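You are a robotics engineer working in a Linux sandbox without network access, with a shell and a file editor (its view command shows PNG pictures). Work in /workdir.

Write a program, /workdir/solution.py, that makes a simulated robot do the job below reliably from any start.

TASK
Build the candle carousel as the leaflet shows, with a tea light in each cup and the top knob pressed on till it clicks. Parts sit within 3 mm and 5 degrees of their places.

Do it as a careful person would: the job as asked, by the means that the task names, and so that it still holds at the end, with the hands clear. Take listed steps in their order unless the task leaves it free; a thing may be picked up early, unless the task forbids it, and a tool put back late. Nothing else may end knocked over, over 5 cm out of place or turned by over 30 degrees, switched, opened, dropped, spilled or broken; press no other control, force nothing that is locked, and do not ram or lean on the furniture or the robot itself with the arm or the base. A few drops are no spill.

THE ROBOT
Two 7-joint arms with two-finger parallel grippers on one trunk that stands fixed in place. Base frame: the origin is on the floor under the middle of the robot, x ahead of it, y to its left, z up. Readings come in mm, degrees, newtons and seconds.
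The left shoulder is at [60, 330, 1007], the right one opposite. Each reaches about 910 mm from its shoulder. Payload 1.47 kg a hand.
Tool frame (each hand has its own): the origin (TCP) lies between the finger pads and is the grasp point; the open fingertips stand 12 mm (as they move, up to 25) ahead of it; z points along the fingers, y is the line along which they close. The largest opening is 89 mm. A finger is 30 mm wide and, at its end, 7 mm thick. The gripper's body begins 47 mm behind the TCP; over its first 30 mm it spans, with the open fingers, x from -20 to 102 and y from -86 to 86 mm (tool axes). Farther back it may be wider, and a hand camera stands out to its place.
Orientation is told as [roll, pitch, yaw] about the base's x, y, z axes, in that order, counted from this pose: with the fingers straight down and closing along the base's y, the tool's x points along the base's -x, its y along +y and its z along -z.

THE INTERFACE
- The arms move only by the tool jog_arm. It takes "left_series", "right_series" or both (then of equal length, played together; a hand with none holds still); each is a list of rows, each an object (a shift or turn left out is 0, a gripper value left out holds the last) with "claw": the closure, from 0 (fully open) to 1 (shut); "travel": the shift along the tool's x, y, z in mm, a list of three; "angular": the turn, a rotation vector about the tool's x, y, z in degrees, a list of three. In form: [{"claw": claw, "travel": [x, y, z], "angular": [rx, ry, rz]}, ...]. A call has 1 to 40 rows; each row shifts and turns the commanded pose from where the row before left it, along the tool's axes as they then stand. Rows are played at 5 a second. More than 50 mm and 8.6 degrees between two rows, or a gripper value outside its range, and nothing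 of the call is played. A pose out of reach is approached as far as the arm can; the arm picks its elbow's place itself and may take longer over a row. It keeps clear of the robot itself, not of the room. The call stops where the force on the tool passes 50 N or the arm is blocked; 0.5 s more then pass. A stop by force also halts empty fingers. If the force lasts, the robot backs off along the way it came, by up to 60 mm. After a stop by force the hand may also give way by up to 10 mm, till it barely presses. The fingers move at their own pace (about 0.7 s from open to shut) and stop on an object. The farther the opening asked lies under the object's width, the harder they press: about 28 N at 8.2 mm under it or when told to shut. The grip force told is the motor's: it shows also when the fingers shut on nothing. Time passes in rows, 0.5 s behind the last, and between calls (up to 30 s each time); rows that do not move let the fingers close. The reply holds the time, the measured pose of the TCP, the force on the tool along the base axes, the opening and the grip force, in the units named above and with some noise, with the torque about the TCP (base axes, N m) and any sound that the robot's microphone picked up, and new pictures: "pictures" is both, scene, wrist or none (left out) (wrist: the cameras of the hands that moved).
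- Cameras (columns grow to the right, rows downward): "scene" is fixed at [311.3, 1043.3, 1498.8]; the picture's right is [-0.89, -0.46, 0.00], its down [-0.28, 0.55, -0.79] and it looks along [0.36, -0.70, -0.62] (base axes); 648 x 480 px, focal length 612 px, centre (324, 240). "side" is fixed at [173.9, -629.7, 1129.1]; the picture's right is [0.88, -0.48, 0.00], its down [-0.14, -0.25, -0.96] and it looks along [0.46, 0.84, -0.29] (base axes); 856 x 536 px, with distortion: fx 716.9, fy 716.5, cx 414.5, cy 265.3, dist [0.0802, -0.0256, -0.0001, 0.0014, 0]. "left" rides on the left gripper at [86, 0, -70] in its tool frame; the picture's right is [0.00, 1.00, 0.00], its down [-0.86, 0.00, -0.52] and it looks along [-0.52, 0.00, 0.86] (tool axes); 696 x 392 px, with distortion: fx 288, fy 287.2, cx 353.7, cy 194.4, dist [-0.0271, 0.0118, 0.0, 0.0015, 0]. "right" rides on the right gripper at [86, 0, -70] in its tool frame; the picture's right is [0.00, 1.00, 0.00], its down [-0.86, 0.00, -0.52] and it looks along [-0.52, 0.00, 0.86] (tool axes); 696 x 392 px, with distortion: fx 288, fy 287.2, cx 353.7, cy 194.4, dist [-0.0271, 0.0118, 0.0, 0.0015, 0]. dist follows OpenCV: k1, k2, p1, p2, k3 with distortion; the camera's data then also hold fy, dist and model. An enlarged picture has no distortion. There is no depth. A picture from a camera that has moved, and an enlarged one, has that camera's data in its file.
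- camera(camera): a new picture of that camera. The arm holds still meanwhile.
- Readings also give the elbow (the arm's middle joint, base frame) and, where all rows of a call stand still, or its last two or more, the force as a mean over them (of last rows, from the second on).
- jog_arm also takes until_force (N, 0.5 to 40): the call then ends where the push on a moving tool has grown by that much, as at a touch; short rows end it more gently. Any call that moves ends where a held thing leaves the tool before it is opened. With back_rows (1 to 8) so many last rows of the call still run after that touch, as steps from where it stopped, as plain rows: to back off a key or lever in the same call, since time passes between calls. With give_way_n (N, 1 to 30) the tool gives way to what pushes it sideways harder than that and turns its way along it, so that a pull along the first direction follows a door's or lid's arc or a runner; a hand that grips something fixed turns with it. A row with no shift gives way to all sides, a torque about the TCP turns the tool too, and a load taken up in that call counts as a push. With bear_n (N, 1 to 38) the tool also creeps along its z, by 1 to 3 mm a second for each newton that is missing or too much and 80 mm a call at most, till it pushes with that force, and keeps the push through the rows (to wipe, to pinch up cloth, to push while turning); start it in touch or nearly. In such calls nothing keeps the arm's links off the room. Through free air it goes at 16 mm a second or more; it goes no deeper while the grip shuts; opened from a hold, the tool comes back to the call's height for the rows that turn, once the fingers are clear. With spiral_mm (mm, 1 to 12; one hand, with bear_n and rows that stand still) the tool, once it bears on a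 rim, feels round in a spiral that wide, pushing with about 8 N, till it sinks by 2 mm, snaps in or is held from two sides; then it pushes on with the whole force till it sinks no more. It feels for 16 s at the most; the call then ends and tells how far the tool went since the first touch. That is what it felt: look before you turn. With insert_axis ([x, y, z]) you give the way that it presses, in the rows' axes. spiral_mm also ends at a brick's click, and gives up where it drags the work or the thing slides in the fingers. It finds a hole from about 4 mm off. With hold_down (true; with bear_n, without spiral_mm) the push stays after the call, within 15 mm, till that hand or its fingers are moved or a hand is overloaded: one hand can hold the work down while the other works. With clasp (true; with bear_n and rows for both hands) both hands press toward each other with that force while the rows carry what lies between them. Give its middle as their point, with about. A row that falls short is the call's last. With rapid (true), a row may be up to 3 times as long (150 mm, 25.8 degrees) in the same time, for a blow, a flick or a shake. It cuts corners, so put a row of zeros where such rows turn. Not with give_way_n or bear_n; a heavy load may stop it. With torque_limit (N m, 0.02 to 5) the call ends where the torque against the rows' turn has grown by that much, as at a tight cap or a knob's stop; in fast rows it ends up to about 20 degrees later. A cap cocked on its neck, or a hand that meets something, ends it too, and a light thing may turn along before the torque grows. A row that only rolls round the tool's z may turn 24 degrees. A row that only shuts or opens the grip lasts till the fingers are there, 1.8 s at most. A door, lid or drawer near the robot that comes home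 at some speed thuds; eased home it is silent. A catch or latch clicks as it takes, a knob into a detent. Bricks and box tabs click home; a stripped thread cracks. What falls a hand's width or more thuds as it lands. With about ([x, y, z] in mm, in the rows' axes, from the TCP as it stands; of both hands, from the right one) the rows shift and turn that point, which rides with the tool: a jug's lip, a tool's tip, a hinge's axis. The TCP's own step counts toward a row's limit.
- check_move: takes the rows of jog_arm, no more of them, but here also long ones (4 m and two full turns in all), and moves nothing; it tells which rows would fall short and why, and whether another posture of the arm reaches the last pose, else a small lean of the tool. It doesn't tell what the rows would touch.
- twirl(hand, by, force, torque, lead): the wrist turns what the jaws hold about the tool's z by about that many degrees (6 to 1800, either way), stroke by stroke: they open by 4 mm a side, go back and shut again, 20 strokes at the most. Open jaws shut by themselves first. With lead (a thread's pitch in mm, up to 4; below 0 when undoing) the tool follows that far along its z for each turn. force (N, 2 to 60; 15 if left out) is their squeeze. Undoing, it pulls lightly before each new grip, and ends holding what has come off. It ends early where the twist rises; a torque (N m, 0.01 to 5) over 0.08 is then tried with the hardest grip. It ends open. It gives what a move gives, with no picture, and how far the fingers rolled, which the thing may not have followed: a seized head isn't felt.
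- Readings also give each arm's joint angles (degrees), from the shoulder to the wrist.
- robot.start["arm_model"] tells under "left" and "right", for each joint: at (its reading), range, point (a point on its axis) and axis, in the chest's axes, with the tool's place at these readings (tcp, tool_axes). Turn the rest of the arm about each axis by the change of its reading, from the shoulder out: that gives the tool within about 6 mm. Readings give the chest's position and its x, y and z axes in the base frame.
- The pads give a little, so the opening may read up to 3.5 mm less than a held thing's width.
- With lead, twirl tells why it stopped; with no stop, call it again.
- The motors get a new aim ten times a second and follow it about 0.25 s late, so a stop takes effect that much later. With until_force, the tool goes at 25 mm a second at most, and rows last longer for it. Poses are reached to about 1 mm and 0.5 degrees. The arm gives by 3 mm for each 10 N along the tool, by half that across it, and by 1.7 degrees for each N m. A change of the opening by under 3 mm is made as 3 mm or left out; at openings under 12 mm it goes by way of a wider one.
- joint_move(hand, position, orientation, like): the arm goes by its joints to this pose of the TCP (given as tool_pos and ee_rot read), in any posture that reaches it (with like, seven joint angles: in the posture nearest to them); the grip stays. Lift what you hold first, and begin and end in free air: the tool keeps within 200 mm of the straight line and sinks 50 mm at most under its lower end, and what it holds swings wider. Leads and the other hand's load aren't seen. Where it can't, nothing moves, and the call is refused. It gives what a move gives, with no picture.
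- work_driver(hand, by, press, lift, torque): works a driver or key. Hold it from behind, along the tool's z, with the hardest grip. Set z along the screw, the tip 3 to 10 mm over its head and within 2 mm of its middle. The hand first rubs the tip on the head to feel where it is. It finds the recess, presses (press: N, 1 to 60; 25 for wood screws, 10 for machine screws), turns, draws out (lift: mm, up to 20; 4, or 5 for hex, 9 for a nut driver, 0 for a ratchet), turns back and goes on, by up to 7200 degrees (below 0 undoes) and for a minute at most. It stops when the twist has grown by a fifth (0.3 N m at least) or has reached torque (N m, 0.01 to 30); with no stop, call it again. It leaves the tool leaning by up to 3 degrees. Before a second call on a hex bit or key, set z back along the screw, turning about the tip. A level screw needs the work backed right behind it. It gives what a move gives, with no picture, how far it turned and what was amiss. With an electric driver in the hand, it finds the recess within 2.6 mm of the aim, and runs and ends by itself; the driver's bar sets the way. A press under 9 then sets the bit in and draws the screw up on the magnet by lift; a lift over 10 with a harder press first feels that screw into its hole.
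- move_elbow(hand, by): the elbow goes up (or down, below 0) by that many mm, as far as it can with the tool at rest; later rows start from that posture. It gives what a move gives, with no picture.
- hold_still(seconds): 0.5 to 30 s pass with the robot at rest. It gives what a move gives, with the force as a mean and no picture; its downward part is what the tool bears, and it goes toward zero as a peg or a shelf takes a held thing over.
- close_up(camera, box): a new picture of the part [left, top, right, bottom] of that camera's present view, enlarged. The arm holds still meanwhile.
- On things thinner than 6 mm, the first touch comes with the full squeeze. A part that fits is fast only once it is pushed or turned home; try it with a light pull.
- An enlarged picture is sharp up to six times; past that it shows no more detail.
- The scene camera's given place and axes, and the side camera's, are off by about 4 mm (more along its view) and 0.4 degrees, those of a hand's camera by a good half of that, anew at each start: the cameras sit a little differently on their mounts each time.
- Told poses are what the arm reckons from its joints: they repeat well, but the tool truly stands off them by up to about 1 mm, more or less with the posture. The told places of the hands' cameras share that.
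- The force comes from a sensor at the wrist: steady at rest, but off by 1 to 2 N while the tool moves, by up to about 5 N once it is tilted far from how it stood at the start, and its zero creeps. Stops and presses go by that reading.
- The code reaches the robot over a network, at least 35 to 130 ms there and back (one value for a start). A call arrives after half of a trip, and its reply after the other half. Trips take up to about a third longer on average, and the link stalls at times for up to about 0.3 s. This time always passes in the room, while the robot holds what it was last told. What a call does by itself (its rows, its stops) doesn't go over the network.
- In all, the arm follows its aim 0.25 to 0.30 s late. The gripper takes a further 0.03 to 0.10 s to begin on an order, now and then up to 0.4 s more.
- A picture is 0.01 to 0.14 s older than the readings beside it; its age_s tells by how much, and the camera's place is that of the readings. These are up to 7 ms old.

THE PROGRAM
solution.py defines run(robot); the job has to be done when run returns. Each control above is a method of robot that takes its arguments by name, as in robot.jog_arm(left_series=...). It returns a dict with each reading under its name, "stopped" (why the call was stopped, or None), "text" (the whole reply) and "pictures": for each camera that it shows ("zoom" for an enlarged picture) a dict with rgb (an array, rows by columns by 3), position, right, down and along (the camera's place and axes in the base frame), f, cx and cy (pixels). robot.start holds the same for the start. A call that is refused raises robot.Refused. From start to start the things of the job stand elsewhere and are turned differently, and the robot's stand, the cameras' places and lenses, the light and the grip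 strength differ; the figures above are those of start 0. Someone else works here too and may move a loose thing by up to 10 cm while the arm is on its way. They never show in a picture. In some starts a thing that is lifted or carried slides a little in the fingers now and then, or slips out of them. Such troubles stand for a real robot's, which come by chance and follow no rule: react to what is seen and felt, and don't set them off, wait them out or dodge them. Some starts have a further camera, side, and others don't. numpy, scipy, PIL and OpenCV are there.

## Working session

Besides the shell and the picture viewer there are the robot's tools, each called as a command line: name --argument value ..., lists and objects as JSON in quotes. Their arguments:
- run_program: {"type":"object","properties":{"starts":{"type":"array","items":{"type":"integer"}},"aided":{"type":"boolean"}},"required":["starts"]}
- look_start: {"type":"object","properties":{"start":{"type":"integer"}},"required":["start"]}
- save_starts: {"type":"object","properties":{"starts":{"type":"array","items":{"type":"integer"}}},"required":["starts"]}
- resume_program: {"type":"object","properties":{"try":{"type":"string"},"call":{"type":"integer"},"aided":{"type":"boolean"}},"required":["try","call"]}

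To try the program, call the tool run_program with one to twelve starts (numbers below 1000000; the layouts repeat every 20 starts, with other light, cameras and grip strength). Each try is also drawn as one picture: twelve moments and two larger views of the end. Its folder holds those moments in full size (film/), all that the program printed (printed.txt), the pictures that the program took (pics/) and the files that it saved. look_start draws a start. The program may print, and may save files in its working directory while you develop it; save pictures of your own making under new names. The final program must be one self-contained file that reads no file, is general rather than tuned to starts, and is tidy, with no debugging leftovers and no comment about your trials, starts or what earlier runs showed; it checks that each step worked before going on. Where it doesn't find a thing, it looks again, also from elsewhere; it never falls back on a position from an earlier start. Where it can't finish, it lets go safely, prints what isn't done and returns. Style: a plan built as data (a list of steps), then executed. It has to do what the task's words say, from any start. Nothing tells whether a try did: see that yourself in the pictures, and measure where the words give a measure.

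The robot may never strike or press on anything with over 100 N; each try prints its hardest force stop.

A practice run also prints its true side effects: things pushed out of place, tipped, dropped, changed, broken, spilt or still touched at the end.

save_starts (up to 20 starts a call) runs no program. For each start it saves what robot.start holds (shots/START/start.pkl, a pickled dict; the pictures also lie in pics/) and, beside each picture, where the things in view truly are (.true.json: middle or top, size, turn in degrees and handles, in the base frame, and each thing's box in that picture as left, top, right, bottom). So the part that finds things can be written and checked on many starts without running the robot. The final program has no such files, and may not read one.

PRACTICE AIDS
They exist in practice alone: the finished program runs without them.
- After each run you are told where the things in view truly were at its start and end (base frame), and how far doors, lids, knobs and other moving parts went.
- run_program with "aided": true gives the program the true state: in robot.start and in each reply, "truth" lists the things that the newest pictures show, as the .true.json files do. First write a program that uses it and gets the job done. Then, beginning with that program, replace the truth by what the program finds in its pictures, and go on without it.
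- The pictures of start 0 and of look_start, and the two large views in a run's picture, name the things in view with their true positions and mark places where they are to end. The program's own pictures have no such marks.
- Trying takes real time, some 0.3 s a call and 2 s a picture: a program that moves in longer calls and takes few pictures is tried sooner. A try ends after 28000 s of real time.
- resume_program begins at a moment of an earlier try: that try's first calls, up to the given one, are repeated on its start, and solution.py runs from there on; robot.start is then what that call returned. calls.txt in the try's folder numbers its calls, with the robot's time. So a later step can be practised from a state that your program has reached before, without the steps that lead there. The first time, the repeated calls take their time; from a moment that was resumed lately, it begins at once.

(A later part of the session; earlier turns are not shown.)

```bash
cd /workdir/dev; sed -n 1,520p final.py
```

```text
"""Builds the candle carousel with the left arm, guided by the camera on that hand.

The right arm only brings over a part that lies beyond the left one's reach.

Lengths are in mm, angles in degrees. A frame is a 4 x 4 matrix. A stance of the hand is
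[x, y, z, heading, tilt, roll]: the hand's camera side faces the heading, and the fingers lean
that way by the tilt. The hand's own frame has x toward the camera and z up along the fingers.
"""
import itertools
from collections import Counter
from contextlib import suppress
from dataclasses import dataclass
from functools import cached_property

import cv2
import numpy as np
from numpy.linalg import inv as inverse, norm
from scipy.sparse.csgraph import dijkstra
from scipy.spatial import ConvexHull
from scipy.spatial.transform import Rotation


class Setback(Exception):
    """A step did not work as meant; it may be tried again."""


# ---------------------------------------------------------------------------- geometry

def frame(x=0.0, y=0.0, z=0.0, yaw=0.0, pitch=0.0, roll=0.0):
    (cy, cp, cr), (sy, sp, sr) = (f(np.radians([yaw, pitch, roll])) for f in (np.cos, np.sin))
    return np.array([[cy * cp, cy * sp * sr - sy * cr, cy * sp * cr + sy * sr, x],
                     [sy * cp, sy * sp * sr + cy * cr, sy * sp * cr - cy * sr, y],
                     [-sp, cp * sr, cp * cr, z],
                     [0.0, 0.0, 0.0, 1.0]])


def nudge(change):
    """The frame for a small shift along x, y, z and a small turn about them."""
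    return frame(*change[:3], *change[:2:-1])


def apply(matrix, points):
    return np.asarray(points) @ matrix[:3, :3].T + matrix[:3, 3]


def wrap(angle, period=360.0):
    return (angle + period / 2) % period - period / 2


def yaw_of(matrix):
    return np.degrees(np.arctan2(matrix[1, 0], matrix[0, 0]))


def lean_of(matrix):
    return np.degrees(np.arccos(np.clip(matrix[2, 2], -1, 1)))


def upright(matrix, yaw=None):
    return frame(*matrix[:3, 3], yaw_of(matrix) if yaw is None else yaw)


def leans(matrix):
    return lean_of(matrix) > 6


def levelled(matrix):
    return matrix if leans(matrix) else upright(matrix)


def hand_frame(stance):
    return frame(*stance[:4], -stance[4], stance[5])


def shifted(stance, ahead=0.0, left=0.0, up=0.0, tilt=0.0):
    """The stance moved level along and across its heading, raised, and tilted further."""
    return np.r_[apply(frame(*stance[:4]), [ahead, left, up]), stance[3:] + [0, tilt, 0]]


def slab(x0, x1, y0, y1, z0, z1, radius=0.0):
    """An upright prism with rounded corners: middle, half sizes, corner radius."""
    low, high = np.array([x0, y0, z0], float), np.array([x1, y1, z1], float)
    return np.r_[(low + high) / 2, abs(high - low) / 2, radius]


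def corners_of(prism):
    return prism[:3] + prism[3:6] * list(itertools.product((-1, 1), repeat=3))


def distance(prisms, points):
    """Signed distance of each point from each prism."""
    radius = prisms[:, 6]
    x, y, z = (abs(points[:, None, i] - prisms[:, i]) - prisms[:, 3 + i] for i in range(3))
    x, y = x + radius, y + radius
    side = np.hypot(np.maximum(x, 0), np.maximum(y, 0)) + np.minimum(np.maximum(x, y), 0) - radius
    return np.hypot(np.maximum(side, 0), np.maximum(z, 0)) + np.minimum(np.maximum(side, z), 0)


class Solid:
    """A convex piece: its faces, and points along its edges with the two faces beside each."""

    def __init__(self, corners, rounding=0.0):
        self.corners = corners = np.array(corners, float)
        self.prism = slab(*np.c_[corners.min(0), corners.max(0)].ravel(), rounding)
        hull = ConvexHull(corners)
        self.planes = np.unique(hull.equations.round(4), axis=0)
        face, corner = np.nonzero(hull.neighbors > np.arange(hull.nsimplex)[:, None])
        sides = hull.equations[np.c_[face, hull.neighbors[face, corner]]]
        start, end = (corners[hull.simplices[face, (corner + k) % 3]] for k in (1, 2))
        evenness = (sides[:, 0, :3] * sides[:, 1, :3]).sum(1)
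        count = np.ceil(norm(end - start, axis=1)).astype(int) * (evenness < 0.9999)
        edge = np.repeat(np.arange(len(count)), count)
        self.steps = (end - start)[edge] / count[edge, None]
        places = np.concatenate([np.arange(n) + 0.5 for n in count])
        self.points = start[edge] + self.steps * places[:, None]
        self.sides, self.sharp = sides[edge], evenness[edge] < 0.8

    def edges(self, eye):
        """Points of its outline and its sharp edges as the eye sees them, and steps along them."""
        facing = (self.sides @ np.r_[eye, 1] > 0).sum(1)
        seen = (facing == 1) | (facing == 2) & self.sharp
        points, steps = self.points[seen], self.steps[seen]
        along = np.cross(self.sides[seen, :, :3].sum(1), points - eye)
        along *= (steps * along).sum(1, keepdims=True) / (along ** 2).sum(1, keepdims=True)
        return points, np.where(self.sharp[seen, None], steps, along)

    def hides(self, points, eye, margin):
        """Which points it hides from the eye, once it is grown by the margin."""
        near = points @ self.planes[:, :3].T + self.planes[:, 3] - margin
        far = self.planes @ np.r_[eye, 1] - margin
        with np.errstate(divide="ignore", invalid="ignore"):
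            share = near / (near - far)
        enters = np.where(near > 0, np.where(far > 0, np.inf, share), 0).max(1)
        return enters < np.where((far > 0) & (near <= 0), share, 1).min(1)

    def filling(self):
        """Points spread over its edges and through it."""
        spacing = 3.5 + self.prism[3:5].min() / 15
        grid = np.meshgrid(*(np.linspace(-h, h, 2 + int(2 * h / spacing)) for h in self.prism[3:6]))
        grid = np.stack(grid, -1).reshape(-1, 3) + self.prism[:3]
        inside = (grid @ self.planes[:, :3].T + self.planes[:, 3]).max(1) < 0.1
        points = np.vstack([self.points[self.sharp], self.points, grid[inside]])
        return points[np.unique(np.round(points / spacing), axis=0, return_index=True)[1]]


def lathe(*profile, x=0.0, y=0.0):
    """A round solid from pairs of radius and height."""
    turn = np.linspace(0, 2 * np.pi, 40, endpoint=False)
    return Solid([(x + r * np.cos(a), y + r * np.sin(a), z) for r, z in profile for a in turn],
                 rounding=max(r for r, _ in profile))


def block(*bounds, yaw=0.0):
    return Solid(apply(frame(yaw=yaw), corners_of(slab(*bounds))))


def hole(radius, z, x=0.0, y=0.0):
    """The mouth of a hole in a level face."""
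    return lathe((radius, z), (radius - 0.6, z - 0.6), x=x, y=y)


# ---------------------------------------------------------------------------- the kit

@dataclass(frozen=True, eq=False)
class Kind:
    """A kind of part. Its origin lies on its axis, in the face that it is seated on."""
    name: str
    count: int
    colour: tuple           # ranges of hue and of saturation of its first solid
    body: tuple             # convex solids
    peg: tuple = ()         # and those under it, which are mostly hidden
    marks: tuple = ()       # mouths of holes
    period: float = 0.0     # turn after which it looks the same; 0 for a round part
    holder: tuple = (0, 0, 0)   # half sizes and height of the holder that it comes on
    width: float = 0.0      # where the pads take it
    pad_low: float = 0.0    # height of the pads' lowest point
    pad_x: float = 0.0      # where its axis crosses the tip of a tilted pad
    gape: float = 18.0      # how much wider the fingers stand as they come for it
    let_go: float = 8.0     # and as they leave it
    tilts: tuple = tuple(range(0, 37, 4))   # the hand's tilts that suit it, best first
    hover: float = 45.0     # the hand's height over its grip as it looks at it
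    depth: float = 0.0      # how far it sinks into or over its seat
    rim: float = -np.inf    # height of what stands round its seat; the pads stay above that
    peek: tuple = (0, 0, 25)    # from where the hand looks at the seat: ahead, aside, up
    play: tuple = (0.3, 0.0)    # how far it may tilt and turn where it stands
    slack: tuple = (2.5, 4.5)   # how far it may seem shifted and tilted when it is seated

    @cached_property
    def prisms(self):
        return np.array([solid.prism for solid in self.body + self.peg])

    @cached_property
    def points(self):
        return np.vstack([solid.filling() for solid in self.body + self.peg])

    @property
    def top(self):
        return (self.prisms[:, 2] + self.prisms[:, 5]).max()

    @property
    def is_flat(self):
        return self.top < self.width / 2

    @property
    def tip(self):
        """The middle of the end that enters its seat first."""
        return np.array([0, 0, -self.depth if self.peg else 0])

    def facing(self, pose, model):
        """Of the poses in which it looks the same, the one that is turned most like the model."""
        turn = yaw_of(inverse(pose) @ model)
        return pose @ frame(yaw=turn - wrap(turn, self.period) if self.period else turn)


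TEAL, WOOD, PALE = (165, 215, 0.25, 1), (18, 40, 0.33, 0.9), (18, 62, 0.1, 0.75)
RED, GREEN, GOLD = (-25, 12, 0.3, 1), (80, 155, 0.3, 1), (28, 64, 0.2, 1)
WHITE, BRASS = (-180, 180, 0, 0.4), (15, 70, 0.55, 1)
BASE_RADIUS, BASE_HEIGHT = 95.1, 18
TREE_HOLES = [(0, -74), (0, 74)]
RECESSES = list(itertools.product((-45, 45), repeat=2))
SLOTS = range(0, 360, 60)
VANE = [(x, side * y, z) for x, y in ((18, 6.2), (71, 21.9), (80.1, 15), (82.9, 0))
        for side in (-1, 1) for z in (-1, 1)]
WAX = [apply(frame(yaw=yaw), (r, 0, 15.5)) for r in (6, 12, 16.5) for yaw in range(0, 360, 20)]
BALL = [(8.5 * np.cos(a), 14 + 8.5 * np.sin(a)) for a in np.radians(np.linspace(-45, 85, 12))]

BASE = Kind("base", 1, WOOD, (lathe((BASE_RADIUS, -BASE_HEIGHT), (BASE_RADIUS, 0)),),
            peg=tuple(block(96, 104, -12, 12, -18, -7, yaw=yaw) for yaw in range(45, 360, 90)),
            marks=(hole(6.5, 0), *(hole(3.5, 0, *place) for place in TREE_HOLES),
                   *(hole(22.5, 0, *place) for place in RECESSES)), period=180, play=(0.3, 0.5))
POST = Kind("post", 1, PALE,
            (lathe((9, 10), (7.2, 146)), lathe((15, 0), (15, 5.5), (9, 10)),
             lathe((7.2, 146), (11, 152), (11, 155)), lathe((2, 155), (2, 177.5), (1, 179))),
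            peg=(lathe((6, -12), (6, 0)),), holder=(20, 20, 14), width=15, pad_low=99, pad_x=0.5,
            gape=28, let_go=24, tilts=(26, 30), hover=90, depth=12, peek=(0, 0, 22))
TREE = Kind("tree", 2, GREEN,
            (lathe((10.8, 26), (6, 40)), lathe((13, 8), (13, 16), (9.6, 26)),
             lathe((7.4, 40), (1.2, 56)), lathe((6, 0), (6, 8))),
            peg=(lathe((3, -11), (3, 0)),), holder=(10, 32, 12), width=26, pad_low=3.5, pad_x=-6,
            gape=16, tilts=(28, 32, 24, 36), hover=65, depth=11, peek=(0, 0, 22))
CUP = Kind("cup", 4, GOLD, (lathe((21.4, 0), (21.55, 13)),), marks=(hole(19.7, 13),),
           width=42.5, pad_low=6.5, pad_x=-7, depth=5, rim=5)
LIGHT = Kind("tea light", 4, WHITE, (lathe((19, 0), (19, 15.5)),),
             width=37.6, pad_low=5.5, pad_x=-7, depth=11.5, rim=11.5, peek=(-12, 0, 34))
HUB = Kind("hub", 1, WOOD, (lathe((41, 0), (41, 14)),), period=60, holder=(20, 20, 12),
           marks=(hole(2.3, 14),
                  *(block(24.8, 35.2, -2.2, 2.2, 13.4, 14, yaw=yaw) for yaw in SLOTS)),
           width=81, pad_low=3, pad_x=-5, gape=8, tilts=(16, 12, 20, 8, 24, 4, 0), depth=24,
           peek=(-50, 0, 45), play=(1, 3))
BLADE = Kind("blade", 6, RED,
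             (Solid(apply(frame(z=8, roll=35), VANE)), block(-7.2, 22, -4, 4, 0, 14)),
             peg=(block(-5, 5, -2, 2, -12, 0),), period=360, holder=(11, 11, 14), width=8,
             pad_low=2.5, pad_x=-1, gape=16, let_go=5, depth=12, peek=(0, 22, 42), play=(1.5, 2),
             slack=(2.5, 7))
KNOB = Kind("knob", 1, PALE, (lathe(*BALL), lathe((7, 0), (7, 9))),
            width=17, pad_low=7.5, pad_x=-10, gape=9, let_go=5, depth=10, rim=12, peek=(-25, 0, 35),
            tilts=(28, 24, 36, 44, 16, 8, 0), slack=(6.5, 15))

LEAFLET = (POST, TREE, CUP, LIGHT, HUB, BLADE, KNOB)
SEATS = {POST: (BASE, [frame()]),
         TREE: (BASE, [frame(*place) for place in TREE_HOLES]),
         CUP: (BASE, [frame(*place, -CUP.depth) for place in RECESSES]),
         LIGHT: (CUP, [frame(z=1.5)]),
         HUB: (POST, [frame(z=155, yaw=30)]),
         BLADE: (HUB, [frame(z=14, yaw=yaw) @ frame(x=30) for yaw in SLOTS]),
         KNOB: (HUB, [frame(z=14)])}


@dataclass(eq=False)
class Thing:
    """A part in the room. Its place is given in the frame of its host: a part or the arm."""
    kind: Kind
    place: np.ndarray
    host: object = None
    seat: "Seat" = None

    @property
    def pose(self):
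        return self.place if self.host is None else self.host.pose @ self.place

    @property
    def position(self):
        return self.pose[:3, 3]

    @property
    def middle(self):
        return apply(self.pose, self.kind.prisms[0, :3])

    def put(self, pose):
        self.place = pose if self.host is None else inverse(self.host.pose) @ pose

    def hand_to(self, host):
        pose, self.host, self.seat = self.pose, host, None
        self.put(pose)


@dataclass(frozen=True)
class Seat:
    """One of the places on a host where a part of this kind belongs."""
    kind: Kind
    host: Thing
    number: int

    @property
    def pose(self):
        return self.host.pose @ SEATS[self.kind][1][self.number]

    @property
    def position(self):
        return self.pose[:3, 3]

    def holds(self, thing, leeway):
        off, (shift, angle) = inverse(self.pose) @ thing.pose, self.kind.slack
        turn = abs(yaw_of(off)) if self.kind is BLADE else 0
        return norm(off[:3, 3]) < shift + leeway and max(lean_of(off), turn) < angle + leeway

    def take(self, thing):
        spin = yaw_of(inverse(self.pose) @ thing.pose) if self.kind is HUB else 0
        thing.host, thing.seat = self.host, self
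        thing.put(self.pose @ frame(yaw=spin))


class Scene(list):
    """The things whose places are known."""
    mat = None      # outline of as much of the mat as was last seen

    @property
    def table(self):
        """The height of the mat that the base stands on."""
        return min((apply(base.pose, [0, 0, -BASE_HEIGHT])[2] for base in self.of(BASE)), default=0)

    def tiles(self, size):
        """Middles of tiles that cover the mat and what lies round it, on the mat or on the base."""
        base = self.of(BASE)[0].position
        grid = [np.arange(side.min() - 60, side.max() + 60, size) for side in self.mat.T]
        places = np.array(list(itertools.product(*grid)), float)
        on_base = norm(places - base[:2], axis=1) < BASE_RADIUS
        return np.c_[places, np.where(on_base, base[2], self.table)]

    def of(self, kind):
        return [thing for thing in self if thing.kind is kind]

    def has(self, thing):
        """Whether a thing of its kind is known at its place."""
        return any(norm(thing.middle - other.middle) < 20 for other in self.of(thing.kind))

    def seated(self, kind):
        return [thing for thing in self.of(kind) if thing.seat or kind is BASE]

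    def loose(self, kind):
        return [thing for thing in self.of(kind) if thing.host is None]

    def guests(self, host):
        return [thing for thing in self if thing.host is host]

    def free_seats(self, kind):
        host_kind, places = SEATS[kind]
        seats = [Seat(kind, host, n) for host in self.seated(host_kind) for n in range(len(places))]
        return [seat for seat in seats if all(thing.seat != seat for thing in self)]

    def add_holder(self, part):
        """Enters the holder that a part is taken from; the holders lie square to the base."""
        x, y, height = part.kind.holder
        seats = self.free_seats(part.kind)
        if height and all(norm(seat.position - part.position) > 20 for seat in seats):
            holder = Kind("holder", 0, WHITE, (block(-x, x, -y, y, -height, 0),))
            self.append(Thing(holder, upright(part.pose, yaw_of(self.of(BASE)[0].pose))))

    def settle(self, thing, leeway=0.0):
        """Takes a part for seated if it stands at a free seat, else for loose."""
        thing.hand_to(None)
        for seat in self.free_seats(thing.kind):
            if seat.holds(thing, leeway):
                seat.take(thing)


# ---------------------------------------------------------------------------- the hand

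FULL_OPENING = 88.8
TOOL_TO_HAND = np.diag([1.0, -1.0, -1.0, 1.0])
READING_ZERO = np.diag([-1.0, 1.0, -1.0])
HOUSING = (slab(-27, 27, -50, 50, 47, 70, 13), slab(-31, 31, -50, 50, 70, 95, 17),
           slab(-34, 34, -49, 49, 95, 118, 24), slab(-37.5, 37.5, -48, 48, 118, 150, 32),
           slab(-37.5, 37.5, -37.5, 37.5, 150, 185, 37.5), slab(-10, 10, -52, 52, 150, 180),
           slab(-120, 46, -46, 46, 185, 290, 46), slab(-57, -32, -17, 17, 82, 120),
           slab(30, 60, -7, 7, 104, 130), slab(58, 82, -7, 7, 88, 114),
           slab(74, 109, -14, 14, 66, 102))


def fingertip(width):
    """How far the fingertips stand ahead of the TCP at this opening."""
    return np.sqrt(55.0 ** 2 - (width / 2 - 8.9) ** 2) - 30.04


def fingers(width):
    tip, half = -fingertip(width), width / 2
    one = np.array([slab(-16, 16, half, half + 7, tip, tip + 40),
                    slab(-8, 8, half + 7, half + 13, tip + 8, tip + 40),
                    slab(-15, 15, half, half + 30, tip + 40, tip + 66),
                    slab(-7, 7, half, min(half + 51, 86), 38, 80)])
    return np.vstack([one, one * [1, -1, 1, 1, 1, 1, 1]])


def pad_height(kind, grip):
    """How high the pads' lowest point lies on a part with this frame in the hand."""
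    half = kind.width / 2
    corners = list(itertools.product((-12, 12), (-half, half), [4 - fingertip(kind.width)]))
    return apply(inverse(grip), corners)[:, 2].min() - 4


def grip_for(kind, tilt):
    """The upright part's frame in the frame of a hand that holds it at this tilt."""
    cross = kind.pad_x if kind.period else kind.pad_x * np.clip(tilt / 12, -1, 1)
    grip = frame(cross, 0, 4 - fingertip(kind.width), pitch=tilt)
    return grip @ frame(z=pad_height(kind, grip) - kind.pad_low)


class Reach:
    """Which stances an arm takes with its elbow up and its wrist well bent."""
    UPPER_ARM, FOREARM, FOREARM_SLANT = 297.7, 351.2, 12.75
    WRIST_BACK, WRIST_OFFSET, ROLL_RANGE, LEAST_BEND = 247.0, 76.0, 160.0, 8.0

    def __init__(self, start, side):
        point = start["arm_model"][side]["point"][1]
        self.shoulder = np.array(start["chest position"]) + point @ np.array(start["chest axes"])

    def bearing(self, position):
        return np.degrees(np.arctan2(*(position[:2] - self.shoulder[:2])[::-1]))

    def stance_of(self, matrix):
        bearing = self.bearing(matrix[:3, 3])
        return np.r_[matrix[:3, 3], bearing + wrap(yaw_of(matrix) - bearing),
                     np.degrees([np.arcsin(matrix[2, 0]), np.arctan2(*matrix[2, 1:3])])]

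    def spare(self, stance):
        """How far the stance lies within the arm's stretch, wrist bend and roll."""
        back = hand_frame(stance)[:3, 2]
        wrist = stance[:3] + self.WRIST_BACK * back - self.shoulder
        across = wrist - (wrist @ back) * back
        wrist = wrist - self.WRIST_OFFSET * across / norm(across)
        span = norm(wrist)
        cosine = (self.FOREARM ** 2 + span ** 2 - self.UPPER_ARM ** 2) / (2 * self.FOREARM * span)
        slope = np.degrees(np.arccos(np.clip(cosine, -1, 1)) - np.arcsin(wrist[2] / span))
        roll = stance[3] - self.bearing(stance)
        bend = 90 - slope - self.FOREARM_SLANT - stance[4] * np.cos(np.radians(roll))
        return min(self.UPPER_ARM + self.FOREARM - span, 3 * (bend - self.LEAST_BEND),
                   3 * (self.ROLL_RANGE - abs(roll)))


class Space:
    """The room that the hand, at one opening and with its load, has among the things."""
    NARROW, ROOMY, HORIZON, TOLL = 4.0, 14.0, 40.0, 30.0

    def __init__(self, reach, table, things, width, load=None):
        self.reach, self.table = reach, table
        self.points = np.vstack([np.empty((0, 3))] + [apply(t.pose, t.kind.points) for t in things])
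        self.bodies = [(np.vstack([fingers(width), HOUSING]), np.eye(4))]
        if load is not None:
            self.bodies.append((load.kind.prisms, load.place))

    def clearance(self, stance, horizon=ROOMY):
        up, hand = hand_frame(stance)[2], self.bodies[0][0]
        lowest = (up[3] + hand[:, :3] @ up[:3] - hand[:, 3:6] @ abs(up[:3])).min()
        least = min(horizon, 4 * (lowest - self.table))
        for prisms, place in self.bodies:
            points = apply(inverse(hand_frame(stance) @ place), self.points)
            low = (prisms[:, :3] - prisms[:, 3:6]).min(0) - horizon
            high = (prisms[:, :3] + prisms[:, 3:6]).max(0) + horizon
            points = points[((points > low) & (points < high)).all(1)]
            least = distance(prisms, points).min(initial=least)
        return least

    def ease(self, stances):
        """The least room along these stances, to the things and to the limits of the arm."""
        least = min(self.ROOMY, *(2.0 + self.reach.spare(stance) for stance in stances))
        return least if least < 2 else min(least, *(self.clearance(stance) for stance in stances))

    @staticmethod
    def sweep(a, b):
        """The farthest that a point of the hand travels between two stances."""
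        step = abs(b - a)
        return norm(step[..., :3], axis=-1) + step[..., 3:] @ [2.0, 3.5, 3.5]

    def narrowest(self, a, b, floor):
        """The least clearance on the straight way between two stances; 0 if under the floor."""
        length, done, least = max(self.sweep(a, b), 1.0), 0.0, self.ROOMY
        if any(self.reach.spare(a + (b - a) * share) < -1 for share in (0.2, 0.4, 0.6, 0.8)):
            return 0.0
        while done < length:
            room = self.clearance(a + (b - a) * done / length, self.HORIZON)
            least = min(least, room)
            if least < floor:
                return 0.0
            done += max(room - least, 6.0)
        return least

    def route(self, start, goal):
        """Legs (stance, clearance) of a short, roomy way, by places round its two ends."""
        offsets = np.array(list(itertools.product((0, -60, -130), (0, -80, 80),
                                                  (0, 35, 70, 130, 200), (0,), (0, 16), (0,))))[1:]
        chance = np.random.default_rng(0)
        for _ in range(4):
            nodes = [start, goal]
            for end, offset in itertools.product((start, goal), offsets):
                outward = frame(yaw=self.reach.bearing(end))
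                node = end + np.r_[apply(outward, offset[:3]), offset[3:]]
                if node[4] <= max(36, end[4]) and self.ease([node]) >= self.NARROW + 3:
                    nodes.append(node)
            legs = self.search(np.array(nodes))
            if legs:
                return legs
            offsets = chance.uniform((-140, -140, 0, -30, -6, 0), (40, 140, 200, 30, 20, 0),
                                     size=(200, 6))
        raise Setback("no free way for the hand")

    def search(self, nodes):
        """The cheapest way from node 0 to node 1.

        Legs are checked only as they come into play; each blocked one makes its ends dearer."""
        rooms = np.array([self.clearance(node) for node in nodes])
        room = np.minimum(rooms[:, None], rooms)
```

```bash
cd /workdir/dev; sed -n 520,940p final.py
```

```text
        room = np.minimum(rooms[:, None], rooms)
        floor = np.clip(room - 1, 0.1, self.NARROW)
        length = self.sweep(nodes[:, None], nodes[None])
        checked = set()
        while len(checked) < 600:
            tolls = self.TOLL * (room == 0).sum(1)
            cost = np.where(room > 0, 80 + length * (1 + (self.ROOMY - room) ** 2 / 30) + tolls, 0)
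            total, onward = dijkstra(cost, indices=1, return_predecessors=True)
            if np.isinf(total[0]):
                break
            way = [0]
            while way[-1] != 1:
                way.append(onward[way[-1]])
            legs = list(zip(way, way[1:]))
            unchecked = [leg for leg in legs if leg not in checked]
            if not unchecked:
                return [(nodes[j], room[i, j]) for i, j in legs]
            for i, j in unchecked:
                ends = nodes[sorted((i, j), key=lambda node: rooms[node])]
                room[i, j] = room[j, i] = self.narrowest(*ends, floor[i, j])
                checked.add((i, j))
        return None


class Arm:
    """One arm. Rows are relative, so it keeps track of the stance that it has commanded."""
    MOST_ROWS = 40

    def __init__(self, robot, side):
        self.robot, self.side = robot, side
        self.reach, self.clicked = Reach(robot.start, side), False
        self.read(robot.start)
        self.aim, self.readings = self.pose, 1

    def read(self, reply):
        turn = Rotation.from_euler("xyz", reply[f"{self.side}_ee_rot"], degrees=True).as_matrix()
        tool = frame(*reply[f"{self.side}_tool_pos"])
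        tool[:3, :3] = turn @ READING_ZERO
        self.pose = tool @ TOOL_TO_HAND
        self.width = reply[f"{self.side}_width"]
        self.clicked |= "snap" in str(reply.get("heard"))
        self.settled = False

    def settle(self):
        if not self.settled:
            self.read(self.robot.hold_still(seconds=0.5))
            self.settled = True

    @property
    def stance(self):
        return self.reach.stance_of(self.aim)

    @property
    def height(self):
        return self.pose[2, 3]

    def unfold(self, stance):
        """Goes to the stance by the joints, into a posture with the wrist's roll in mid range."""
        turn = Rotation.from_matrix((hand_frame(stance) @ TOOL_TO_HAND)[:3, :3] @ READING_ZERO)
        self.read(self.robot.joint_move(hand=self.side, position=stance[:3].tolist(),
                                        orientation=turn.as_euler("xyz", degrees=True).tolist(),
                                        like=[0, 0, 0, 120, 0, 40, 0]))
        self.aim, self.readings = self.pose, 1

    def fold(self):
        """Goes by the joints to the side of the robot, out of the other arm's way."""
        outward = np.sign(self.reach.shoulder[1])
        place = self.reach.shoulder + [340, 320 * outward, 43]
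        self.read(self.robot.joint_move(hand=self.side, position=place.tolist(),
                                        orientation=[0, 0, 45 * float(outward)],
                                        like=self.robot.start[f"{self.side}_joint angles"]))

    def jog(self, rows, **options):
        """Plays the rows and tells why they ended early, if they did."""
        reply = self.robot.jog_arm(**{f"{self.side}_series": rows}, **options)
        self.read(reply)
        return reply["stopped"] or next((key for key in reply if "out of reach" in key), None)

    def play(self, stances, width=None, **options):
        """Commands one row for each stance."""
        rows, aim = [], self.aim
        for stance in stances:
            step = TOOL_TO_HAND @ inverse(aim) @ hand_frame(stance) @ TOOL_TO_HAND
            turn = Rotation.from_matrix(step[:3, :3]).as_rotvec(degrees=True)
            rows.append({"travel": step[:3, 3].tolist(), "angular": turn.tolist()})
            aim = hand_frame(stance)
        if width is not None:
            rows[0]["claw"] = self.closure(width)
        stop = self.jog(rows, **options)
        self.aim = aim
        return stop

    def move(self, goal, stride=26.0, width=None):
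        """A straight, eased move through free air."""
        start = self.stance
        step = goal - start
        count = int(max(norm(step[:3]) / stride, norm(step[3:]) / min(5.4, stride / 3))) + 1
        share = np.arange(1, count + 1) / count
        stances = start + step * (share ** 2 * (3 - 2 * share))[:, None]
        for first in range(0, count, self.MOST_ROWS):
            stop = self.play(stances[first:first + self.MOST_ROWS], width)
            if stop:
                self.aim, self.readings = self.pose, 1
                raise Setback(stop)
        self.readings += 1
        gain = max(0.2, 1 / self.readings)
        error = inverse(self.aim) @ self.pose
        turn = Rotation.from_matrix(error[:3, :3]).as_rotvec(degrees=True)
        self.aim = self.aim @ nudge(gain * np.r_[error[:3, 3], turn])

    def lower(self, height, force, stride):
        """Goes straight down to this height, or till it meets the force; tells if it met it."""
        start = self.stance
        count = min(int(abs(start[2] - height) / stride) + 1, self.MOST_ROWS)
        stances = np.linspace(start, np.r_[start[:2], height, start[3:]], count + 1)[1:]
        stop = self.play(stances, until_force=force)
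        if stop:
            self.aim[2, 3], self.readings = self.height, 0
            if "as much as was asked" not in stop:
                self.aim = self.pose
                raise Setback(stop)
        return bool(stop)

    @staticmethod
    def closure(width):
        return float(np.clip(1 - width / 89.5, 0, 1))

    def grip(self, width):
        self.jog([{"claw": self.closure(width)}])


# ---------------------------------------------------------------------------- seeing

def plate(half_width, tip, end, inner, outer, rounding):
    """A flat piece of a finger, with rounded corners at its tip."""
    arc = np.radians(np.linspace(0, 90, 5))
    rim = [(half_width - rounding * (1 - np.cos(a)), tip + rounding * (1 - np.sin(a))) for a in arc]
    return Solid([(side * x, y, z) for x, z in rim + [(half_width, end)]
                  for side in (-1, 1) for y in (inner, outer)])


OPEN_FINGERS = [piece for side in (-1, 1) for piece in
                (plate(16.1, -11.5, 28.3, side * 46.5, side * 51.5, 3.8),
                 plate(14.7, -10.4, 27.1, side * 44.6, side * 46.5, 2.8))]


class View:
    """A picture without distortion, and the frame of the camera that took it."""
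    FAINTEST, WEIGHT, GUESSES = 1.0, 40.0, 900

    def __init__(self, picture, camera):
        self.rgb, self.camera = picture["rgb"].astype(np.float32) / 255, camera
        self.eye, self.into_camera = camera[:3, 3], inverse(camera)
        self.f, self.centre = picture["f"], np.array([picture["cx"], picture["cy"]]) - 0.5
        self.size = np.array(self.rgb.shape[1::-1])

    def project(self, points):
        points = apply(self.into_camera, points)
        return self.centre + self.f * points[..., :2] / np.maximum(points[..., 2:], 1.0)

    def cast(self, pixels, height):
        """Where the rays through these pixels meet a level plane."""
        rays = np.c_[(pixels - self.centre) / self.f, np.ones(len(pixels))] @ self.camera[:3, :3].T
        return self.eye + rays * (height - self.eye[2]) / np.minimum(rays[:, 2:], -0.2)

    def looks_onto(self, pose):
        """Whether it sees the top of a part at this pose from above rather than edge on."""
        eye = apply(inverse(pose), self.eye)
        return eye[2] > 0.4 * norm(eye)

    def mask(self, colour):
        hsv = cv2.cvtColor(cv2.blur(self.rgb, (3, 3)), cv2.COLOR_RGB2HSV)
        hue, saturation, value = cv2.split(hsv)
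        return (((hue - colour[0]) % 360 <= colour[1] - colour[0]) & (value > 0.2)
                & (colour[2] <= saturation) & (saturation <= colour[3])).astype(np.uint8)

    def unhidden(self, points, chosen, others, margin=1.2):
        """Of the chosen points, those that none of these solids in their places hides."""
        for solids, place in others:
            local, eye = apply(inverse(place), points), apply(inverse(place), self.eye)
            for solid in solids:
                chosen = chosen[~solid.hides(local[chosen], eye, margin)]
        return chosen

    def shows_wax(self, pose, others):
        """Tells a tea light from an empty cup, which has its outline and may glare as white."""
        spots = apply(pose, WAX)
        chosen = self.unhidden(spots, np.arange(len(spots)), others)
        pixels = self.project(spots[None]).astype(np.float32)
        white, brass = (cv2.remap(self.mask(colour), pixels, None, cv2.INTER_NEAREST)[0, chosen]
                        for colour in (WHITE, BRASS))
        return white.sum() > len(chosen) / 3 and brass.sum() < 2

    @cached_property
    def edges(self):
        """At each pixel a vector: the edge's share of the strongest nearby, at twice its angle."""
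        lab = cv2.GaussianBlur(cv2.cvtColor(self.rgb, cv2.COLOR_RGB2Lab), (0, 0), 1.0)
        slope = (cv2.Scharr(lab, -1, 1, 0) + 1j * cv2.Scharr(lab, -1, 0, 1)) / 32
        strongest = cv2.dilate((abs(slope) ** 2).sum(2), np.ones((7, 7)))
        strongest = cv2.GaussianBlur(strongest, (0, 0), 1.5)
        edges = (slope ** 2).sum(2) / (strongest + self.FAINTEST ** 2)
        return np.dstack([edges.real, edges.imag]).astype(np.float32)

    def blurred(self, blur):
        return cv2.GaussianBlur(self.edges, (0, 0), blur) * float(np.hypot(1, blur / 1.2))

    @staticmethod
    def support(edges, pixels, normals):
        """How well the edges bear out each row of pixels with these normals, up to 1."""
        found = cv2.remap(edges, pixels.astype(np.float32), None, cv2.INTER_LINEAR)
        return (found * normals).sum(-1).mean(-1)

    def outline(self, solids, pose, others=(), most=600):
        """Evenly spread points of the edges in sight, their normals, and the share in sight."""
        pieces = [solid.edges(apply(inverse(pose), self.eye)) for solid in solids]
        points, steps = (np.vstack(part) for part in zip(*pieces))
        points, steps = apply(pose, points), steps @ pose[:3, :3].T
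        along = (self.project(points + steps) - self.project(points)) @ [1, 1j]
        length = np.cumsum(abs(along))
        chosen = np.unique(length.searchsorted(np.linspace(0, length[-1], most, endpoint=False)))
        chosen = whole = self.unhidden(points, chosen, [(solids, pose)], -0.25)
        pixels = self.project(points[chosen])
        chosen = chosen[((pixels > 4) & (pixels < self.size - 5)).all(1)]
        for other, place in others:
            around = self.project(apply(place, np.vstack([solid.corners for solid in other])))
            if all(around.max(0) > pixels.min(0) - 9) and all(around.min(0) < pixels.max(0) + 9):
                chosen = self.unhidden(points, chosen, [(other, place)])
        normals = -np.exp(2j * np.angle(along[chosen]))
        return points[chosen], np.c_[normals.real, normals.imag], len(chosen) / max(len(whole), 1)

    def fit(self, solids, pose, spread, axes, others=(), in_sight=0.08):
        """The pose near the given one that the edges bear out best, and their support for it.

        The spread tells how far the pose may be off, along and about the axes. The support is
        None if too small a share of the solids is in sight."""
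        def moved(change):
            return axes @ nudge(change * spread) @ inverse(axes) @ pose

        chance, best = np.random.default_rng(0), np.zeros(6)
        for rounds, stride in ((7, 1.3), (5, 0.15), (0, 0)):
            points, normals, share = self.outline(solids, moved(best), others)
            if share < in_sight:
                return pose, None
            local, pixels = apply(inverse(moved(best)), points), self.project(points)
            slopes = np.array([self.project(apply(moved(best + step), local)) - pixels
                               for step in np.eye(6) / 100]) * 100
            effect = np.sqrt((slopes ** 2).sum(2).mean(1))
            guesses, stride = best[None], np.full(6, stride)
            for _ in range(rounds):
                guesses = chance.normal(chance.choice(guesses, self.GUESSES), stride)
                support = self.support(self.blurred(0.15 * (stride * effect).max()),
                                       pixels + np.tensordot(guesses - best, slopes, 1), normals)
                cost = (guesses ** 2).sum(1) / 2 - self.WEIGHT * support
                guesses = guesses[cost.argsort()[:30]]
                stride = np.clip(guesses.std(0), 0.4 * stride, 0.7 * stride)
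            best = guesses[:10].mean(0)
        return moved(best), self.support(self.edges, pixels[None], normals)[0]

    def best_fit(self, solids, poses, spreads, **options):
        """Fits the solids from each pose, and goes on from the best with narrower spreads."""
        for spread in spreads:
            fits = [self.fit(solids, pose, np.array(spread), pose, **options) for pose in poses]
            fits = sorted(((pose, support or 0) for pose, support in fits), key=lambda fit: -fit[1])
            poses = [pose for pose, _ in fits[:1 + len(fits) // 5]]
        return fits[0]

    def fit_leaning(self, solids, pose, others):
        """Fits a part near this pose that may lean any way, or lie on top of another."""
        poses = [upright(pose) @ frame(z=up, yaw=yaw, pitch=lean) @ frame(yaw=-yaw)
                 for up, lean in ((0, 18), (10, 40)) for yaw in range(0, 360, 45)]
        spreads = [(5, 5, 6, 9, 9, 8), (4, 4, 6, 6, 6, 4)] + 2 * [(2, 2, 4, 3, 3, 2)]
        return self.best_fit(solids, [pose] + poses, spreads, others=others, in_sight=0.6)

    def likely_poses(self, kind, poses, tile, others):
        """For each pose, the shift within a tile that colour and edges speak for most."""
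        edges, mask = self.blurred(1.5), self.mask(kind.colour).astype(np.float32)
        main = kind.body[0].points
        spots = (main[::len(main) // 16] + main.mean(0)) / 2
        shifts = np.array(list(itertools.product(*[np.arange(-tile / 2, tile / 2, 2)] * 2, [0])))
        for pose in poses:
            pixels = self.project(apply(pose, spots) + shifts[:, None]).astype(np.float32)
            colour = cv2.remap(mask, pixels, None, cv2.INTER_NEAREST).mean(1)
            fitting = colour > 0.5
            if fitting.any():
                points, normals, share = self.outline(kind.body + kind.marks, pose, others, 200)
                if share > 0.3:
                    pixels = self.project(points + shifts[fitting, None])
                    score = self.support(edges, pixels, normals) * colour[fitting]
                    yield score.max(), frame(*shifts[fitting][score.argmax()]) @ pose


def largest_patch(mask):
    """The convex hull of the largest patch in the mask, in pixels."""
    mask = cv2.morphologyEx(mask, cv2.MORPH_OPEN, np.ones((3, 3)))
    patches = cv2.findContours(mask, cv2.RETR_EXTERNAL, cv2.CHAIN_APPROX_SIMPLE)[0]
    if not patches:
        raise Setback("the kit is not in sight")
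    return cv2.convexHull(max(patches, key=cv2.contourArea))[:, 0]


class Eye:
    """The camera on a hand. It finds the parts and measures where they are."""
    FINGERS_SEEN, SEEN, FOUND, CLEARLY_SEEN = 0.3, 0.36, 0.48, 0.55
    MOST_ZOOM, TILE, LEEWAY = 5, 40, 3.0

    def __init__(self, robot, arm, scene):
        self.robot, self.arm, self.scene = robot, arm, scene
        self.lens = lens = robot.start["pictures"][arm.side]
        camera, axes = frame(*lens["position"]), np.c_[lens["right"], lens["down"], lens["along"]]
        camera[:3, :3] = Rotation.from_matrix(axes).as_matrix()
        self.mount = inverse(arm.pose) @ camera

    def view(self, points=None):
        """A new picture: enlarged round these points, or the whole."""
        self.arm.settle()
        whole = View(self.lens, self.arm.pose @ self.mount)
        pixels = [[0, 0], whole.size] if points is None else whole.project(points)
        pixels = np.clip(pixels, 0, whole.size)
        half = whole.size / 2 * max(*np.ptp(pixels, axis=0) / whole.size, 1 / self.MOST_ZOOM)
        middle = np.clip((pixels.min(0) + pixels.max(0)) / 2, half, whole.size - half)
        box = np.r_[middle - half, middle + half].astype(int).tolist()
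        reply = self.robot.close_up(camera=self.arm.side, box=box)
        return View(reply["pictures"]["zoom"], whole.camera)

    def calibrate(self):
        """Corrects the camera's place on the hand by the open fingers, if it sees them clearly."""
        view = self.view(apply(self.arm.pose, corners_of(slab(-20, 20, -58, 58, -16, 30))))
        hand = self.arm.pose
        guesses = [hand @ frame(x, 0, z) for x in (-5, 0, 5) for z in range(-9, 10, 3)]
        spreads = [(3, 3, 3, 0, 0, 0), (1, 1, 1, 0.3, 0.3, 0.3)]
        seen, support = view.best_fit(OPEN_FINGERS, guesses, spreads)
        if support >= self.FINGERS_SEEN:
            self.mount = inverse(seen) @ hand @ self.mount
        return support >= self.FINGERS_SEEN

    def cover(self, but=None):
        """What may hide a part from the camera."""
        pads = [Solid(corners_of(prism)) for prism in fingers(self.arm.width)]
        return [(pads, self.arm.pose)] + [(t.kind.body, t.pose) for t in self.scene if t is not but]

    def measure(self, thing, tilt=None, in_sight=0.08):
        """Corrects a thing's pose by a close-up. Gives the edges' support, None if it is hidden."""
        kind, held = thing.kind, thing.host is self.arm
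        solids = kind.body + kind.marks + (kind.peg if held else ())
        around = np.vstack([corners_of(prism + [0, 0, 0, 8, 8, 0, 0]) for prism in kind.prisms])
        view = self.view(apply(thing.pose, around))
        if held:
            axes = thing.pose @ frame(z=kind.pad_low + 6)
            spread = np.array([1, 0.6, 1, 1.5, 2, 0.7 if kind.period else 0])
            wide = spread * 4
        else:
            axes, tilt = thing.pose, tilt or kind.play[0]
            spread = np.array([1.5, 1.5, 1, tilt, tilt, kind.play[1]])
            wide = spread * [4, 4, 2, 2, 2, 3]
        others = self.cover(but=thing)
        pose, support = view.fit(solids, thing.pose, spread, axes, others, in_sight)
        if support is None:
            return None
        other_pose, other_support = view.fit(solids, thing.pose, wide, axes, others, in_sight)
        if (other_support or 0) > support + 0.05:
            pose, support = other_pose, other_support
        if kind.is_flat and thing.host is None and support < self.CLEARLY_SEEN:
            other_pose, other_support = view.fit_leaning(solids, thing.pose, others)
            if other_support >= self.CLEARLY_SEEN and view.looks_onto(other_pose):
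                pose, support = other_pose, other_support
        if kind is LIGHT and not view.shows_wax(pose, others):
            return 0.0
        if support >= self.SEEN:
            thing.put(pose)
        return support

    def sees(self, thing, tilt=None):
        return (self.measure(thing, tilt) or 0) >= self.SEEN

    def survey(self):
        """Checks on the known parts that are in sight, and searches for those not known."""
        whole = self.view()
        mat = largest_patch(whole.mask(TEAL))
        if not any(self.sees(base) for base in self.scene.of(BASE)):
            self.find_base(whole, mat)
        self.scene.mat = whole.cast(mat, self.scene.table)[:, :2].astype(np.float32)
        self.check()
        for kind in LEAFLET:
            if len(self.scene.of(kind)) < kind.count:
                self.search(kind, whole)

    def check(self):
        """Looks at the parts that are well in sight, and forgets those that are gone."""
        parts = [part for kind in LEAFLET for part in self.scene.of(kind)]
        supports = [self.measure(part, 2 if part.seat else None, in_sight=0.5) for part in parts]
        for part, support in reversed(list(zip(parts, supports))):
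            if support is None or self.scene.guests(part):
                continue
            if support < self.SEEN:
                self.scene.remove(part)
            elif part.seat:
                self.scene.settle(part, self.LEEWAY)

    def find_base(self, whole, mat):
        """The base is the largest wooden disc on the mat; its size tells how far off it is."""
        on_mat = cv2.fillConvexPoly(np.zeros(whole.size[::-1], np.uint8), mat, 1)
        level = whole.eye[2] - 100
        rim = whole.cast(largest_patch(whole.mask(WOOD) * on_mat), level)
        middle, radius = cv2.minEnclosingCircle(rim[:, :2].astype(np.float32))
        middle = whole.eye + (np.r_[middle, level] - whole.eye) * BASE_RADIUS / radius
        view = self.view(middle + corners_of(BASE.prisms[0]) * 1.15)
        poses = [frame(*middle, yaw) for yaw in range(-60, 91, 30)]
        pose = view.best_fit(BASE.body + BASE.marks, poses, [(4, 4, 8, 0.3, 0.3, 10)])[0]
        base = Thing(BASE, upright(pose))
        if (self.measure(base) or 0) < self.FOUND:
            raise Setback("the base is not found")
        for known in self.scene.of(BASE):
            known.put(BASE.facing(base.pose, known.pose))
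        if not self.scene:
            self.scene.append(base)

    def search(self, kind, whole):
        """Takes a close look at the likeliest places of the missing parts of a kind."""
        missing, cover = kind.count - len(self.scene.of(kind)), self.cover()
        poses = [frame(x, y, z + kind.holder[2], yaw) for x, y, z in self.scene.tiles(self.TILE)
                 for yaw in np.arange(0, kind.period or 1, 10)]
```

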